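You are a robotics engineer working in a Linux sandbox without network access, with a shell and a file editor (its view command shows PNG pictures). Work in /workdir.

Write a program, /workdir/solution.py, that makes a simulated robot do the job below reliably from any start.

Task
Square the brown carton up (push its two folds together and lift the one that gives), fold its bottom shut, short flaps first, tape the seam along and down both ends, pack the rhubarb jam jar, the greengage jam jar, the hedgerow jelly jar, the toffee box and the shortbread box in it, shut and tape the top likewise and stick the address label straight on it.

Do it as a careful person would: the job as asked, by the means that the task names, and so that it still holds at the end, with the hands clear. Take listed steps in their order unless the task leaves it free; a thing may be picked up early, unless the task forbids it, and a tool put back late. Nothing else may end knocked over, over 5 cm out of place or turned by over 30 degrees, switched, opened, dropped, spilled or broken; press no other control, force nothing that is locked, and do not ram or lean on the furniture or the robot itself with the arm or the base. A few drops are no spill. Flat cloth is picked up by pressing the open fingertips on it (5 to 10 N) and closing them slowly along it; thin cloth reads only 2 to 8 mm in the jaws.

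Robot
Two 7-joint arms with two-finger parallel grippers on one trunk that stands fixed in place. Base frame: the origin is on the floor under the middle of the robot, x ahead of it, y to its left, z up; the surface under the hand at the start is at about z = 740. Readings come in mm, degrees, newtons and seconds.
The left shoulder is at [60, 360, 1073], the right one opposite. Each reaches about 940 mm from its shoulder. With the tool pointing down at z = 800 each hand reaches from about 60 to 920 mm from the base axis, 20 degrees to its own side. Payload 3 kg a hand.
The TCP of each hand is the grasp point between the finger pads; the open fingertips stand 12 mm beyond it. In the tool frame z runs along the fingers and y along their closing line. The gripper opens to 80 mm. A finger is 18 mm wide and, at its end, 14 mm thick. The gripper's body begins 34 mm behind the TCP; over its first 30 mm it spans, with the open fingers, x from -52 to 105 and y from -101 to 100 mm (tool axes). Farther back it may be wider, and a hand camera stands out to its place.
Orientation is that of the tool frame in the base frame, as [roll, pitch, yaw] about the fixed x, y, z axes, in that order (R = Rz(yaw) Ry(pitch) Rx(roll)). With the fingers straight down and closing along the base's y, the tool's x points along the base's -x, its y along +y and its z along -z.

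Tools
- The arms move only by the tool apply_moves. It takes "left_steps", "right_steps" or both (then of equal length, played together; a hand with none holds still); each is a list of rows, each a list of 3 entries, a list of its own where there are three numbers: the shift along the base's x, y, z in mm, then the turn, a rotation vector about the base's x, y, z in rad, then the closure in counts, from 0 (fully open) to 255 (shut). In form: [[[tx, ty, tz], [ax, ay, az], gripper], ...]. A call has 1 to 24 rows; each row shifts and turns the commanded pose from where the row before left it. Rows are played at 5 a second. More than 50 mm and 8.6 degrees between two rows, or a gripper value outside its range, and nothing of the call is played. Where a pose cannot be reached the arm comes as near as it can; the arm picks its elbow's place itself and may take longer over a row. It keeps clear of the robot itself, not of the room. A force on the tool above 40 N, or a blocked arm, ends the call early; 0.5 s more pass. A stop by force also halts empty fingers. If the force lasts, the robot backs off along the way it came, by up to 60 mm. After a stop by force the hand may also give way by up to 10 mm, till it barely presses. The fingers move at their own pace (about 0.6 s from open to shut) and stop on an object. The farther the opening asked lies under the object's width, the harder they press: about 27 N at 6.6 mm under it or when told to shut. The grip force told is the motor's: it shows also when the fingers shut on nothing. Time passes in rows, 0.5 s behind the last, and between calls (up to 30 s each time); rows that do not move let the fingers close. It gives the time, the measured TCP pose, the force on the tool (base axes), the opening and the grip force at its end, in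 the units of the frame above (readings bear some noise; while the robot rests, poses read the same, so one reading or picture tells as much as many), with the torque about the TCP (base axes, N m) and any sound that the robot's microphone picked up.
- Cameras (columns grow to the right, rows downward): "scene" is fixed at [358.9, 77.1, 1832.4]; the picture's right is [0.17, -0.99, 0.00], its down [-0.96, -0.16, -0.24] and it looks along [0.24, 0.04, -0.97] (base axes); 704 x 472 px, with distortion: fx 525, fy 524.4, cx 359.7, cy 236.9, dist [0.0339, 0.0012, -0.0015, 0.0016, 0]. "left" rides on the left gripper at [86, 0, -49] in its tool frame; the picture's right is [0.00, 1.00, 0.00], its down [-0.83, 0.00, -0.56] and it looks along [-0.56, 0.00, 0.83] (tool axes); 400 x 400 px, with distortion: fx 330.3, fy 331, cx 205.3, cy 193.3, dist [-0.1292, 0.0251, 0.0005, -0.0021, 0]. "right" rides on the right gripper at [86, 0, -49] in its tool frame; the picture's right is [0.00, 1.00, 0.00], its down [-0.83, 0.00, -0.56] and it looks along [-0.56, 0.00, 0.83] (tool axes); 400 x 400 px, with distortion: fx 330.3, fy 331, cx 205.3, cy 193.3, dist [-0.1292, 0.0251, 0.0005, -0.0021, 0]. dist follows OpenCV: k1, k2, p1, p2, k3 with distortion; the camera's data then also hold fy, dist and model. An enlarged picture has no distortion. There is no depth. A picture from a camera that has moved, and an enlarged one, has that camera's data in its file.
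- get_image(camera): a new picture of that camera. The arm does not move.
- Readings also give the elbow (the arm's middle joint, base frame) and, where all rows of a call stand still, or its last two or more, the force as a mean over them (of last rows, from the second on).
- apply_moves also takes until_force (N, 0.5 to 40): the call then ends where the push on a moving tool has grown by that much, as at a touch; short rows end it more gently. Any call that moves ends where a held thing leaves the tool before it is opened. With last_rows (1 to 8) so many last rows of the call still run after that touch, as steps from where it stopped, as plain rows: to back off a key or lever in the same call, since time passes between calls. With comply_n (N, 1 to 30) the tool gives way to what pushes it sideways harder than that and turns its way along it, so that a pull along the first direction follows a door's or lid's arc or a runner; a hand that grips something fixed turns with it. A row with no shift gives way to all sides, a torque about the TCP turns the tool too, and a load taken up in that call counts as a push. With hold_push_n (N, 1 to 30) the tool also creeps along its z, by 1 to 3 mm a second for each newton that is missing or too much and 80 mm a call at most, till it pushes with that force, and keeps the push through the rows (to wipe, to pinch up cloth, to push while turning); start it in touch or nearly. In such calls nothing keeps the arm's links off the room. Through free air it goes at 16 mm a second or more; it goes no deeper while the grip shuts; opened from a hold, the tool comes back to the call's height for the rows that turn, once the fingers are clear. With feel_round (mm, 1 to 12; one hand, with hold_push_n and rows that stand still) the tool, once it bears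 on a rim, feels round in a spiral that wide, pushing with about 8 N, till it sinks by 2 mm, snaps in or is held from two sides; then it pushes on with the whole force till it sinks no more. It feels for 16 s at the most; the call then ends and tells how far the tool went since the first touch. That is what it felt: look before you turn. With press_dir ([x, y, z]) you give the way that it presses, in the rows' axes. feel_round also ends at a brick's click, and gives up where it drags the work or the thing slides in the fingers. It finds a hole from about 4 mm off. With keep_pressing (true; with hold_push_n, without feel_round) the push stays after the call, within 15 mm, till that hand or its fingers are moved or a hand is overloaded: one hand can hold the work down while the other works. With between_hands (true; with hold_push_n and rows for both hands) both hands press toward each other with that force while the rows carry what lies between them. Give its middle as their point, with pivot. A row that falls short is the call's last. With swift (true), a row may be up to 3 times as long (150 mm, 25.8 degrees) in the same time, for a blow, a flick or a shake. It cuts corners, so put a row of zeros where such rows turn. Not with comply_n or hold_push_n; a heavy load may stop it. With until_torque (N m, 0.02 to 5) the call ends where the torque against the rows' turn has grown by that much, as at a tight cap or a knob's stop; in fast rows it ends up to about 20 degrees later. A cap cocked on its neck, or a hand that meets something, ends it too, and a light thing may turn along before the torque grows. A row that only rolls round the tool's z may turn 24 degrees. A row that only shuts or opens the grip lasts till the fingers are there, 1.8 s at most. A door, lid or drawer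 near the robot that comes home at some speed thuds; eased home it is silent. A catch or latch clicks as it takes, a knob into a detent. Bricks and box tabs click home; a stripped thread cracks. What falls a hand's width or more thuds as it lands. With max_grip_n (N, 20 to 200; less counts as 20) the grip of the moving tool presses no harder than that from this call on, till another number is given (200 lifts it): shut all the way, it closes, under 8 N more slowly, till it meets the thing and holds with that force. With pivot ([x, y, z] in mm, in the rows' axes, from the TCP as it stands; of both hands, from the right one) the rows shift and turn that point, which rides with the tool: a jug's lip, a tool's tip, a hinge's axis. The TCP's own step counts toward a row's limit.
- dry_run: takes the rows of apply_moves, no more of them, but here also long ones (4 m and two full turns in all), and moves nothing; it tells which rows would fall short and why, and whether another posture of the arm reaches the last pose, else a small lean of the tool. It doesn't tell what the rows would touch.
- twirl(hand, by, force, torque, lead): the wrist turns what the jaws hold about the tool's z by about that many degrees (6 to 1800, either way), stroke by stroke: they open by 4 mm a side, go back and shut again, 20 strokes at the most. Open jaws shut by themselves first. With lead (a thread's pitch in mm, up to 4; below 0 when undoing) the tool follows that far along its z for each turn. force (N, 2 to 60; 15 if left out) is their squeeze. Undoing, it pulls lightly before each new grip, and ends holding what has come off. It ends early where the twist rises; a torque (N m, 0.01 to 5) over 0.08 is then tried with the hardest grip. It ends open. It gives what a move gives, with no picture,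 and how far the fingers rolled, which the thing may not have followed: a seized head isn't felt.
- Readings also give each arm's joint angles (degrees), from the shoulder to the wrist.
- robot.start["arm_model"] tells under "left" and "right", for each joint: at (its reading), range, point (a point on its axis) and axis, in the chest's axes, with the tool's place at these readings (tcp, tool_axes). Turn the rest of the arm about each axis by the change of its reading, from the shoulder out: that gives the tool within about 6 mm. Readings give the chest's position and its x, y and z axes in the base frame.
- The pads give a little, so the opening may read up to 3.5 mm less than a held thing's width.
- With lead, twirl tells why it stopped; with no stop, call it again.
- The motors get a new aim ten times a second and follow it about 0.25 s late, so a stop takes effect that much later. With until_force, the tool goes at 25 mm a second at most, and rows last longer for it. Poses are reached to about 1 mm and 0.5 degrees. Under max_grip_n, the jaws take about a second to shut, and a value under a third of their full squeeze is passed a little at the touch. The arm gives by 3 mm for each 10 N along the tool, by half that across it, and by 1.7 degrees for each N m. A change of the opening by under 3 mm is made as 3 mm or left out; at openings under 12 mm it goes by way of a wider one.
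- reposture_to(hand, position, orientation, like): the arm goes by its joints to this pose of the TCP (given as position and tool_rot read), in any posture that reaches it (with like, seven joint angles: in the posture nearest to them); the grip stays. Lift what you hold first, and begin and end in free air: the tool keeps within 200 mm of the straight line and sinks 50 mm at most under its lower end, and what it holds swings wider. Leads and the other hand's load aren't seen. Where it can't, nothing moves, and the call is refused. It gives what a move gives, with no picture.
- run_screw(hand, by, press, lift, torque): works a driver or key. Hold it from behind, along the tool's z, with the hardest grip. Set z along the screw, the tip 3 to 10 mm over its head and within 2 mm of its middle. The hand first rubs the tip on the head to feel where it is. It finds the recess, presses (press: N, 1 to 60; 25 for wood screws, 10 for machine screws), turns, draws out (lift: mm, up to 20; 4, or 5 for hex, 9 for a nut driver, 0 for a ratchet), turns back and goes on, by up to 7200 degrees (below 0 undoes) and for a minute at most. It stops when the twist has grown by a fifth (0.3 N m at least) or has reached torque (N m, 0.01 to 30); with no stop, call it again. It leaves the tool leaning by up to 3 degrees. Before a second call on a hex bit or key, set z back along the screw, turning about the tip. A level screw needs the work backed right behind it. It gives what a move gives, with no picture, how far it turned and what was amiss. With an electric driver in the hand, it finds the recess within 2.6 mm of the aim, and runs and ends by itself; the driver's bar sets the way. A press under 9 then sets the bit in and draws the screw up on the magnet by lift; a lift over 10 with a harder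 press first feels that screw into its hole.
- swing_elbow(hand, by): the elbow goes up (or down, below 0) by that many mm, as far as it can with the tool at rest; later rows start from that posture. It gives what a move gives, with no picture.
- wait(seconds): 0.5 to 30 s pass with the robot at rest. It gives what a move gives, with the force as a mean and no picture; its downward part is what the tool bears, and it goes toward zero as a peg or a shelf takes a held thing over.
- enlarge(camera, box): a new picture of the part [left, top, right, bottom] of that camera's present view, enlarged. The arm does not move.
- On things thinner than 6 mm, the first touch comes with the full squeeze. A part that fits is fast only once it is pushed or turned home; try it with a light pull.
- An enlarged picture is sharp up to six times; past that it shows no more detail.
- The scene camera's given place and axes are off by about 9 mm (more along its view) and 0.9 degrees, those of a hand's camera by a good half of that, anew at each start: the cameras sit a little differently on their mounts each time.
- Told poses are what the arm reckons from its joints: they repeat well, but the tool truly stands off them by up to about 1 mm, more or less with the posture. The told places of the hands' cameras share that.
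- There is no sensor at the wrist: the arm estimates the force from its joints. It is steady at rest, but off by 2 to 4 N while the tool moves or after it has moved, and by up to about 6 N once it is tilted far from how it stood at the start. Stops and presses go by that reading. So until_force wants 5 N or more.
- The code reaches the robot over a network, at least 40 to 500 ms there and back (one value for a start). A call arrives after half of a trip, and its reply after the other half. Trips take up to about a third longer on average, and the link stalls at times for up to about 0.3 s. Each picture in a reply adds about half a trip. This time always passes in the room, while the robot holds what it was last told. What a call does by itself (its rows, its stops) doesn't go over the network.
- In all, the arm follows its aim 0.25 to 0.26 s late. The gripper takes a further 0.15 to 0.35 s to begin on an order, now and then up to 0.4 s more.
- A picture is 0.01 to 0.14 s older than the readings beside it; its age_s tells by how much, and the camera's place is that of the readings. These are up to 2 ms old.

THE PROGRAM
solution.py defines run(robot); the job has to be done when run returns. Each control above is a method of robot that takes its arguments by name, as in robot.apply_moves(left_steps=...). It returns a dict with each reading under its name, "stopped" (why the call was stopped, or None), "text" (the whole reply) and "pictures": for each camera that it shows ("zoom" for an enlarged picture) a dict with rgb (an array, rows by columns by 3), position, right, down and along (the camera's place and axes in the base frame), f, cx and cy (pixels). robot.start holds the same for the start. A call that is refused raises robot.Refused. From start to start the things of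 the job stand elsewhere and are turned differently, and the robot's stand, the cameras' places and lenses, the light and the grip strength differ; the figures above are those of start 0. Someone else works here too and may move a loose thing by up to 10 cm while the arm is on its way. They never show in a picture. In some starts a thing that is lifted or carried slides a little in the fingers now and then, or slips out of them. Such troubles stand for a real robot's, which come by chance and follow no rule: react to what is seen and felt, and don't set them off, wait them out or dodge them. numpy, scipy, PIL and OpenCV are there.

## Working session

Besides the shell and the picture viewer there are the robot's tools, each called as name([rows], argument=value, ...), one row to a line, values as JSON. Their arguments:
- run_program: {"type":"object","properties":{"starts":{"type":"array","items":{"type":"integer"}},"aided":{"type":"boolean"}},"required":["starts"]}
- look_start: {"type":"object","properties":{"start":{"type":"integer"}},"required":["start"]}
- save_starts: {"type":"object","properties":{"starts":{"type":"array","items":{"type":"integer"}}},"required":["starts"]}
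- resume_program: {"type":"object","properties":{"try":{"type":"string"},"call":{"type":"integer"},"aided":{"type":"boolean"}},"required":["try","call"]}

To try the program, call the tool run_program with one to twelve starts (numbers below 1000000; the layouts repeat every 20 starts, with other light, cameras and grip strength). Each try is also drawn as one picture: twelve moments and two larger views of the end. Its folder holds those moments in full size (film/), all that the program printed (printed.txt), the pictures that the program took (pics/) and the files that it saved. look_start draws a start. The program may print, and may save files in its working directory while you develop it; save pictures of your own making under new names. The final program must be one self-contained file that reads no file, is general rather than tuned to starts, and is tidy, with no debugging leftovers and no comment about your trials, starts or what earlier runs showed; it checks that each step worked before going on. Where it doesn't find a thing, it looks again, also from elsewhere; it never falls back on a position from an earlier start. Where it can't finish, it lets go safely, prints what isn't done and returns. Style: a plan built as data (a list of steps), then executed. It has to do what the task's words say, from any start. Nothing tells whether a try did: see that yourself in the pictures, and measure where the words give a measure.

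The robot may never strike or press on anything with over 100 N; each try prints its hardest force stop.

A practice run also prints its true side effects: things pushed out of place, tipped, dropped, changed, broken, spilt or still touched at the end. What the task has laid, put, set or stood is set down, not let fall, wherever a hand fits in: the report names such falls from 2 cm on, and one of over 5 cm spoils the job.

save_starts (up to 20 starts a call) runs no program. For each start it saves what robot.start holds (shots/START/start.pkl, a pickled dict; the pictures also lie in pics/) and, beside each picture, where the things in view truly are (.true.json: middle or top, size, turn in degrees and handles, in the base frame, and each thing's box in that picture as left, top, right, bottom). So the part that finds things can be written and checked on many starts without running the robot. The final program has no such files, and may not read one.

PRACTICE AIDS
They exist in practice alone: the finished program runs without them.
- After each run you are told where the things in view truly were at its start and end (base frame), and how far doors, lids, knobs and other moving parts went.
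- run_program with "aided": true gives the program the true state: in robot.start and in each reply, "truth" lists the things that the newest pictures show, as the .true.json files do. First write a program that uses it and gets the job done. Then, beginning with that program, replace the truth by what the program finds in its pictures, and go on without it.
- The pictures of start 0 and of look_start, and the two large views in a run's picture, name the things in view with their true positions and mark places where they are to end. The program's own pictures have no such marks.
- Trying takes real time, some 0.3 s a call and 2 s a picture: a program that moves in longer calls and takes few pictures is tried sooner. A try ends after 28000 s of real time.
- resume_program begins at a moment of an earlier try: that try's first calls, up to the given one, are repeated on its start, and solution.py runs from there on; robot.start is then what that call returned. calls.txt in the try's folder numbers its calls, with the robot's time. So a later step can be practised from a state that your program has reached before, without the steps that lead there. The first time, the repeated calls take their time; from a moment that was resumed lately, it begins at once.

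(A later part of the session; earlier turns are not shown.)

View /workdir/view/b.png

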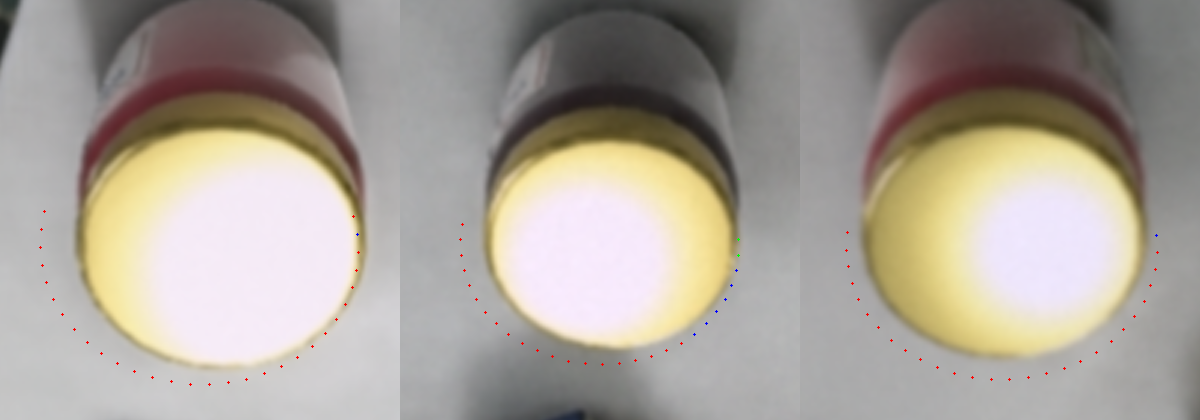

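```bash
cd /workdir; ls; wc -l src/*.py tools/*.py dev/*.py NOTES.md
```

```text
NOTES.md
data
dev
pics
runs
shots
solution.py
src
start0
tools
view
   88 src/10_head.py
  106 src/20_things.py
  216 src/30_vision.py
    7 tools/build.py
   14 tools/cat.py
   10 tools/layouts.py
   10 tools/montage.py
   18 tools/vt.py
   48 dev/kin.py
  177 dev/lib.py
  410 dev/sol.py
   42 NOTES.md
 1146 total
```

```bash
cd /workdir; cat src/10_head.py src/20_things.py
```

```text
"""Make up a flat carton, pack five goods in it, tape it shut and label it.

All things are found with the two hand cameras, which are first calibrated on the
outline of the flat carton. Lengths are in mm, angles in degrees, forces in N.
A *place* is (x, y, yaw) on the table; heights that go with it count from the table top.
"""
import itertools
from collections import namedtuple

import cv2
import numpy as np
from scipy.optimize import least_squares
from scipy.spatial.transform import Rotation

# ------------------------------------------------------------------ geometry

X, Y, Z = np.eye(3)
TABLE = 740.0
HANDS = ("left", "right")
SIDE = {"left": 1, "right": -1}


class Trouble(Exception):
    """A step did not work."""


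def unit(v):
    return np.asarray(v, float) / np.linalg.norm(v)


def turn(axis, degrees):
    return Rotation.from_rotvec(unit(axis) * np.radians(degrees)).as_matrix()


def sin(degrees):
    return np.sin(np.radians(degrees))


def cos(degrees):
    return np.cos(np.radians(degrees))


def wrap(angle, period=360):
    return (angle + period / 2) % period - period / 2


def frame(z, x=None, y=None):
    """Tool axes from the fingers' direction and a hint for one other axis."""
    z = unit(z)
    y = unit(np.cross(z, x)) if y is None else unit(y - z * np.dot(y, z))
    return np.column_stack([np.cross(y, z), y, z])


def down(yaw=0.0):
    """Fingers straight down; at yaw 0 they close along y and the camera faces outward."""
    return turn(Z, yaw) @ frame(-Z, x=-X)


def world(place, points):
    """Points given in the frame of a place, in the base frame."""
    return np.asarray(points, float) @ turn(Z, place[2]).T + [place[0], place[1], TABLE]


def local(place, points):
    return (np.asarray(points, float) - [place[0], place[1], TABLE]) @ turn(Z, place[2])


def lattice(*axes):
    """All combinations of the given coordinates, one per row."""
    grids = np.meshgrid(*axes, indexing="ij")
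    return np.column_stack([g.ravel() for g in grids]).astype(float)


def span(low, high, step):
    return np.linspace(low, high, int(round(abs(high - low) / step)) + 1)


def ring(radius, heights, centre=(0, 0), count=24):
    angles, z = lattice(np.arange(count) * 360 / count, heights).T
    return np.column_stack([centre[0] + radius * cos(angles), centre[1] + radius * sin(angles), z])


def border(half_x, half_y, height, step=15):
    """Points round a level rectangle."""
    return np.vstack([lattice(span(-half_x, half_x, step), [-half_y, half_y], [height]),
                      lattice([-half_x, half_x], span(-half_y, half_y, step), [height])])


# ------------------------------------------------------------------ the things

# The carton: half sizes to the middle of the walls and to their outsides.
CARD, FLAP, WALL = 3.5, 80.0, 101.0
HALF_L, HALF_W = 117.0, 81.7
OUTER_L, OUTER_W = 118.5, 83.5
TUBE = 131.0                                # half length of the open tube
BOTTOM_UP, UPRIGHT = 182.0, 103.0           # height of the long flaps' hinges in either stance
SHORT_DROP = 4.0                            # the short flaps' hinges lie this much lower

# colour: what it looks like; solids: convex parts as corner lists, for any extra parameters;
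# rim: outline edges count from this height up; on, off: points that show the colour or not.
Shape = namedtuple("Shape", "colour solids rim on off yaws")


def flat_carton():
    """The flat carton round its middle; the long wall of the lower layer is on the left."""
    solids = [lattice([-TUBE, TUBE], [-32.5, 192.5], [0, 3.5]),
              lattice([-TUBE, TUBE], [-192.5, 32.5], [9, 12.5]),
              lattice([-127, 127], [37.5, 192.5], [6.5, 10]),
              lattice([-127, 127], [-192.5, -37.5], [2.5, 6]),
              lattice([-50, 50], [-195, 195], [3, 10])]
    on = np.vstack([border(120, 185, 10, 30), border(60, 100, 10, 60)])
    return Shape("card", lambda: solids, 0, on, border(142, 206, 10, 30), span(-90, 85, 5))


def lying_tube():
    """The opened carton on its long wall; the parameter is the angle of the short walls."""
    def solids(angle=87.0):
        y, z = -2 * HALF_W * cos(angle), 2 * HALF_W * sin(angle) + CARD / 2
        sides = [np.vstack([lattice([-127, 127], [s * 115.5, s * OUTER_L], [6]),
                            lattice([-127, 127], [y + s * 115.5, y + s * OUTER_L], [z - 4])]) for s in (1, -1)]
        return [lattice([-TUBE, TUBE], [-112.5, 112.5], [0, CARD]),
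                lattice([-TUBE, TUBE], [y - 112.5, y + 112.5], [z - CARD / 2, z + CARD / 2])] + sides
    on = np.vstack([border(120, 104, 165, 30) - 8 * Y, border(120, 104, 3, 30)])
    return Shape("card", solids, 0, on, border(160, 145, 165, 30), span(-30, 30, 5))


def standing_carton(hinge, angles):
    """The carton with its upper flaps (far, near, left, right) folded inward by these angles."""
    def solids(*flaps):
        parts = [lattice([-OUTER_L, OUTER_L], [-OUTER_W, OUTER_W], [3, hinge - 2])]
        hinges = [(X, HALF_L, 77.5, hinge - SHORT_DROP), (-X, HALF_L, 77.5, hinge - SHORT_DROP),
                  (Y, HALF_W, 112.5, hinge), (-Y, HALF_W, 112.5, hinge)]
        for (out, half, width, height), angle in zip(hinges, flaps or angles):
            axes = np.array([Z * cos(angle) - out * sin(angle), np.cross(Z, out), out * cos(angle) + Z * sin(angle)])
            parts.append(lattice([0, FLAP], [-width, width], [-CARD / 2, CARD / 2]) @ axes + out * half + Z * height)
        return parts
    on = np.vstack([border(110, 75, 8, 30), border(110, 75, hinge - 5, 30)]
                   + [0.85 * part + 0.15 * part.mean(0) for part in solids()[1:]])
    return Shape("card", solids, 0, on, border(220, 190, hinge, 40), span(-30, 30, 5))


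def jar():
    on = np.vstack([ring(19, [62], count=12), ring(9, [62], count=4)])
    return Shape("gold", lambda: [ring(25, [52, 62])], 61, on, ring(32, [62], count=16), [0])


def packet(colour, half, height):
    solid = lattice([-half, half], [-20, 20], [0, height])
    on = lattice(span(5 - half, half - 5, 10), [-14, -6, 6, 14], [height])
    return Shape(colour, lambda: [solid], height - 1, on, border(half + 7, 27, height), span(-90, 80, 10))


def tape_gun():
    """The gun on its side: x runs along the handle to the nose, the roll lies toward +y."""
    solids = [lattice([-152, -21], [-26.5, -5.5], [12, 46]), ring(38, [54, 55], (38.5, 11))]
    on = np.vstack([lattice(span(-145, -30, 8), [-16], [46]), ring(28, [55], (38.5, 11), 16)])
    off = np.vstack([lattice(span(-145, -30, 16), [-40, 8], [46]), ring(47, [55], (38.5, 11), 16)])
    return Shape("red", lambda: solids, 0, on, off, span(-180, 174, 6))


def address_label(height):
    solid = lattice([-57, 57], [-38, 38], [height])
    return Shape("white", lambda: [solid], 0, border(53, 34, height, 8), border(62, 43, height, 8), span(-24, 24, 3))


def label_feeder():
    """The feeder, known by the dark top that shows round the label; the origin is the label's middle."""
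    on = np.vstack([lattice(span(-20, 75, 12), [-50, 50], [75]), lattice([66, 78], span(-48, 48, 12), [75])])
    off = np.vstack([lattice(span(-50, 50, 12), [-33, 0, 33], [75]), lattice([98], span(-60, 60, 15), [75])])
    return Shape("dark", None, 0, on, off, span(-180, 174, 6))


def leaflet():
    """The leaning leaflet, known by its drawings; the origin is the middle of its front edge."""
    def sheet(points):
        return np.array([[up * cos(63), across, up * sin(63)] for across, up in points])
    drawings = [(y + dy, 48 + up) for y in (102, -103) for dy, up in ((-28, 0), (28, 0), (0, 24))]
    drawings += [(y + dy, 140) for y in (150, 50, -50) for dy in (-18, 18)]
    drawings += [(y, 228) for y in (150, 50, -50, -150)]
    paper = [(y, 45) for y in (-190, -170, -35, 0, 35, 170, 190)] + [(y, 140) for y in (-180, -150, -120)]
    paper += [(y, up) for y in (-100, 0, 100) for up in (0, 98, 185)]
    return Shape("ink", None, 0, sheet(drawings), sheet(paper), span(-24, 24, 3))


# half: half length; width: what the fingers span; slot: its place in the carton (along, across);
# offset: how far from its middle it is taken, toward the carton's centre line.
Good = namedtuple("Good", "name shape filling height half width slot offset")
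GOODS = [Good("rhubarb jam jar", jar(), "pink", 62, 25, 50, (-66, 24), 0),
         Good("greengage jam jar", jar(), "green", 62, 25, 50, (66, 24), 0),
         Good("hedgerow jelly jar", jar(), "purple", 62, 25, 50, (0, 24), 0),
         Good("toffee box", packet("blue", 30, 60), None, 60, 30, 40, (-38, -28), 5),
         Good("shortbread box", packet("yellow", 40, 55), None, 55, 40, 40, (40, -28), 7)]
```

```bash
cd /workdir; cat src/30_vision.py; cat tools/vt.py; cat tools/build.py
```

```text
# ------------------------------------------------------------------ vision

# Ranges of log(red / green) and log(green / blue) after white balance, and the mix of the
# channels that drops at the thing's outline.
COLOURS = {"card": ((0.11, 0.29), (0.16, 0.42), (1, 0, -1)),
           "ink": ((0.07, 0.80), (0.07, 1.00), (1, 0, -1)),
           "gold": ((0.00, 0.19), (0.30, 0.72), (0.4, 0.6, -1)),
           "yellow": ((0.08, 0.30), (0.66, 1.60), (0.4, 0.6, -1)),
           "blue": ((-0.70, -0.14), (-0.80, -0.26), (-1, 0, 1)),
           "red": ((0.33, 1.60), (-0.20, 0.20), (1, -1.8, 0.8)),
           "pink": ((0.25, 1.60), (-0.40, 0.10), None),
           "green": ((-0.50, -0.06), (0.20, 1.20), None),
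           "purple": ((0.04, 0.70), (-0.70, -0.10), None),
           "dark": ((-0.18, 0.01), (-0.22, -0.04), None),
           "white": ((-0.07, 0.07), (-0.09, 0.10), (0.3, 0.4, 0.3))}
CANVAS, MIDDLE = 440, 220.0


def white_balance(rgb):
    """Channel gains that make the table top, the largest bright and even patch, grey."""
    image = cv2.GaussianBlur(rgb.astype(np.float32), (0, 0), 1.5)
    level, kernel = image.min(2), np.ones((9, 9))
    even = cv2.morphologyEx(level, cv2.MORPH_GRADIENT, kernel) < 0.1 * level
    bright = even & (level > np.percentile(level, 70))
    unclipped = bright & (image.max(2) < 245)
    grey = np.median(image[unclipped if unclipped.sum() > 2000 else bright], axis=0)
    return grey.mean() / grey


class View:
    """A hand camera's picture, freed of distortion, and where it was taken from."""

    def __init__(self, hand, picture, tool, opening, gains, mount_error):
        self.hand, self.focal, self.mount_error = hand, picture["f"], mount_error
        self.origin = np.array(picture["position"], float)
        self.axes = np.column_stack([picture["right"], picture["down"], picture["along"]])
        lens = np.array([[picture["f"], 0, picture["cx"]], [0, picture["fy"], picture["cy"]], [0, 0, 1]])
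        ideal = np.array([[self.focal, 0, MIDDLE], [0, self.focal, MIDDLE], [0, 0, 1]])
        u, v = cv2.initUndistortRectifyMap(lens, np.array(picture["dist"], float), None, ideal,
                                           (CANVAS, CANVAS), cv2.CV_32FC1)
        raw = cv2.remap(picture["rgb"].astype(np.float32), u, v, cv2.INTER_LINEAR, borderMode=cv2.BORDER_REPLICATE)
        self.glare = raw.max(2) > 247
        self.image = cv2.GaussianBlur(raw * np.float32(gains), (0, 0), 0.6)
        rows, columns = picture["rgb"].shape[:2]
        self.clear = np.float32((u > 1) & (v > 1) & (u < columns - 2) & (v < rows - 2))
        self.clear[[0, -1]] = self.clear[:, [0, -1]] = 0
        for side in (1, -1):
            finger = np.vstack([lattice([-13, 13], [opening / 2 - 3, opening / 2 + 19], [15]),
                                lattice([-15, 15], [opening / 2 - 3, opening / 2 + 31], [-22, -34])])
            corners = self.project(finger * [1, side, 1] @ tool[1].T + tool[0])
            cv2.fillConvexPoly(self.clear, cv2.convexHull(np.int32(corners)), 0)
        self.masks = {}

    def project(self, points, error=None):
        error = self.mount_error[self.hand] if error is None else error
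        seen = ((points - self.origin) @ self.axes - error[:3]) @ Rotation.from_rotvec(error[3:], True).as_matrix()
        return MIDDLE + self.focal * seen[..., :2] / np.maximum(seen[..., 2:], 1)

    def mask(self, colour):
        if colour not in self.masks:
            logs = np.log(cv2.GaussianBlur(self.image, (0, 0), 0.6) + 4)
            (a0, a1), (b0, b1), _ = COLOURS[colour]
            a, b = logs[..., 0] - logs[..., 1], logs[..., 1] - logs[..., 2]
            mask = (a > a0) & (a < a1) & (b > b0) & (b < b1)
            if colour == "gold":
                mask |= self.gleam(mask | (self.glare & (b > 0.1)))
            if colour == "white":
                mask |= self.glare
            self.masks[colour] = np.float32(mask)
        return self.masks[colour]

    def gleam(self, gold):
        """Glare on the lids: small overexposed patches that are mostly ringed with gold."""
        count, labels = cv2.connectedComponents(np.uint8(self.glare))
        rims = cv2.dilate(np.float32(labels), np.ones((5, 5))).astype(int) * ~self.glare
        ringed = np.bincount(rims[gold], minlength=count) > 0.4 * np.bincount(rims.ravel(), minlength=count)
        ringed[0] = False
        return cv2.morphologyEx(np.uint8(ringed[labels] | gold), cv2.MORPH_CLOSE, np.ones((3, 3))) > 0


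def pick(image, pixels):
    """Values of an image at the nearest pixels; those outside read as its edge."""
    index = np.clip(np.rint(pixels).astype(int), 0, CANVAS - 1)
    return image[index[..., 1], index[..., 0]]


def share(views, colour, points):
    """The part of the points (last axis but one) that shows the colour, and the part in sight."""
    hits = seen = 0
    for view in views:
        pixels = view.project(points)
        clear = pick(view.clear, pixels)
        hits, seen = hits + clear * pick(view.mask(colour), pixels), seen + clear
    in_sight = (seen > 0).sum(-1)
    return (hits / np.maximum(seen, 1)).sum(-1) / np.maximum(in_sight, 0.7 * points.shape[-2]), in_sight / points.shape[-2]


def search(views, shape, spots, yaws=None):
    """The place, out of these spots and yaws, where the shape matches best, and its score."""
    best = (-np.inf, None)
    shifts = np.column_stack([spots, np.zeros(len(spots))])[:, None]
    for yaw in shape.yaws if yaws is None else yaws:
        on = share(views, shape.colour, world((0, 0, yaw), shape.on) + shifts)[0]
        likely = np.argsort(-on)[:200]
        score = on[likely] - 0.6 * share(views, shape.colour, world((0, 0, yaw), shape.off) + shifts[likely])[0]
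        if score.max() > best[0]:
            best = (score.max(), np.append(spots[likely[score.argmax()]], yaw))
    return best[1], best[0]


def around(centre, reach, step):
    return lattice(span(-reach, reach, step), span(-reach, reach, step)) + np.asarray(centre)[:2]


def outline(view, solids, lowest, error):
    """Points on the outline of the solids, as mixes of two corners, with outward image normals."""
    cover = np.zeros((CANVAS, CANVAS), np.uint8)
    corners, first, found = np.vstack(solids), 0, []
    pixels = view.project(corners, error)
    for solid in solids:
        own = np.clip(pixels[first:first + len(solid)], -3000, 3000)
        hull = cv2.convexHull(np.float32(own), returnPoints=False).ravel()
        cv2.fillConvexPoly(cover, np.int32(np.rint(own[hull] * 16)), 1, shift=4)
        for i, j in zip(hull, np.roll(hull, 1)):
            edge = own[j] - own[i]
            length = np.linalg.norm(edge)
            if min(solid[i, 2], solid[j, 2]) >= lowest and length > 1:
                normal = np.array([edge[1], -edge[0]]) / length
                normal *= np.sign(normal @ (own[i] - own.mean(0)))
                count = max(1, int(length / 5))
                found += [(first + i, first + j, (k + 0.5) / count, *normal) for k in range(count)]
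        first += len(solid)
    found = np.array(found).reshape(-1, 5)
    mix = np.zeros((len(found), len(corners)))
    for column, weight in ((0, 1 - found[:, 2]), (1, found[:, 2])):
        mix[np.arange(len(found)), found[:, column].astype(int)] = weight
    normals, spots = found[:, 3:], view.project(mix @ corners, error)
    keep = (pick(cover, spots + 2.5 * normals) == 0) & (pick(view.clear, spots) > 0)
    return mix[keep], spots[keep], normals[keep]


def edge_offsets(view, colour, spots, normals, reach):
    """How far along each normal the colour ends (NaN where it does not), in pixels."""
    steps = np.arange(-reach - 3, reach + 3.25, 0.5)
    probes = np.float32(spots[:, None] + steps[:, None] * normals[:, None])

    def profile(image):
        return cv2.remap(image, probes[..., 0], probes[..., 1], cv2.INTER_LINEAR)

    signal = profile(view.image @ np.float32(COLOURS[colour][2]))
    mask, clear = profile(view.mask(colour)), profile(view.clear)
    drop = signal[:, 4:-8] - signal[:, 8:-4]
    valid = (mask[:, :-12] > 0.5) & (clear[:, :-12] * clear[:, 12:] > 0.99) & (drop > 5)
    if colour != "white":
        valid &= mask[:, 12:] < 0.5
    offsets = steps[6:-6]
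    peak = (drop * valid * (1 - 0.5 * (offsets / reach) ** 2)).argmax(1)
    near = np.abs(offsets - offsets[peak][:, None]) <= 1.5
    weight = near * np.maximum(drop - 0.5 * drop[np.arange(len(peak)), peak][:, None], 0)
    return np.where(valid.any(1), (weight * offsets).sum(1) / (weight.sum(1) + 1e-9), np.nan)


def fit(views, shape, guess, spread, reaches=(10, 5, 2.5), calibrate=False):
    """Lay the shape's outline on the edges in the pictures.

    The parameters are a place and what else the shape takes; with calibrate, the cameras'
    mounting errors follow. Returns them and, for each view, the matched part of the outline.
    """
    size = len(guess)
    prior, spread = np.array(guess, float), np.array(spread, float)
    if calibrate:
        prior, spread = np.r_[prior, np.zeros(12)], np.r_[spread, np.tile([4, 4, 4, 0.5, 0.5, 0.5], 2)]

    def solids(values):
        return [world(values, solid) for solid in shape.solids(*values[3:size])]

    def error(view, values):
        return values[size:].reshape(2, 6)[HANDS.index(view.hand)] if calibrate else None

    def misses(values, matches):
        corners = np.vstack(solids(values))
        return [((view.project(mix @ corners, error(view, values)) - edges) * normals).sum(1)
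                for view, mix, edges, normals, _ in matches]

    values = prior.copy()
    for reach in reaches:
        matches = []
        for view in views:
            mix, spots, normals = outline(view, solids(values), TABLE + shape.rim, error(view, values))
            offsets = edge_offsets(view, shape.colour, spots, normals, reach) if len(spots) else np.zeros(0)
            hit = ~np.isnan(offsets)
            matches.append((view, mix[hit], (spots + offsets[:, None] * normals)[hit], normals[hit], len(spots)))
        scale = reach / 5
        values = least_squares(lambda v: np.concatenate(misses(v, matches) + [0.3 * (v - prior) / spread]),
                               values, loss="cauchy", f_scale=scale, x_scale=spread, max_nfev=25).x
    return values, np.array([(np.abs(miss) < 1.5).sum() / max(match[4], 8)
                             for miss, match in zip(misses(values, matches), matches)])


def table_edges(views):
    """The x of the table's front edge and the y of its left edge: where the pale top meets the floor."""
    xs, ys = span(160, 760, 4), span(-320, 720, 4)
    pale = 0
    for view in views:
        level = view.image.mean(2)
        top = view.mask("white") * (level > 0.5 * np.percentile(level, 85))
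        top = cv2.morphologyEx(top, cv2.MORPH_OPEN, np.ones((7, 7)))
        pale = np.maximum(pale, pick(top * view.clear, view.project(lattice(xs, ys, [TABLE]))))
    pale = pale.reshape(len(xs), len(ys))
    rows = np.flatnonzero(np.convolve(pale.mean(1) > 0.15, np.ones(8), "valid") == 8)
    if not len(rows):
        return None
    columns = np.flatnonzero(np.convolve(pale[rows[0]:].mean(0) > 0.3, np.ones(4), "valid") == 4)
    return (xs[rows[0]], ys[columns[-1] + 3]) if len(columns) else None


import sys,pickle,time; sys.path.insert(0,'/workdir/dev')
from sol import *
np.set_printoptions(precision=1,suppress=True,linewidth=200)
def load(s):
    D=lambda n:pickle.load(open(f'/workdir/data/{s}/{n}.pkl','rb'))
    err={h:np.zeros(6) for h in HANDS}; W={h:white_balance(D(f'survey_{h}0')[0]['rgb']) for h in HANDS}
    T=D('truth0')
    def V(n):
        p,tt,r=D(n); h='right' if 'right' in n or n in('gun1','label0') else 'left'
        for t in tt: T[t['name'].replace('brown carton ','')]=t
        return View(h,p,(np.array(r[h+'_position']),Rotation.from_euler('xyz',r[h+'_tool_rot'],True).as_matrix()),r[h+'_grip_width'],W[h],err)
    return V,T,err
def draw(v,shape,vals,k=1):
    im=np.ascontiguousarray(np.clip(v.image*(.6+.4*v.clear[...,None]),0,255).astype(np.uint8))
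    mix,sp,nr=outline(v,[world(vals,s) for s in shape.solids(*vals[3:])],TABLE+shape.rim,None)
    of=edge_offsets(v,shape.colour,sp,nr,2.5); im=cv2.resize(im,None,fx=k,fy=k,interpolation=cv2.INTER_CUBIC)
    for p,o in zip(sp,of): cv2.circle(im,tuple(np.int32((p+.5)*k)),1,(0,255,0) if abs(o)<1 else (255,0,0) if np.isnan(o) else (0,0,255),-1)
    return im[:,:,::-1]
import sys,glob
parts=sorted(glob.glob('/workdir/src/[1-8]*.py'))
s=''.join(open(p).read() for p in parts)
open('/workdir/dev/sol.py','w').write(s)
if len(sys.argv)>1:
    if sys.argv[1]=='final': open('/workdir/solution.py','w').write(s)
    else: open('/workdir/solution.py','w').write(s+'\n\nDEV_ARGS='+repr(sys.argv[1:])+'\n'+open('/workdir/src/9_dev.py').read())
```

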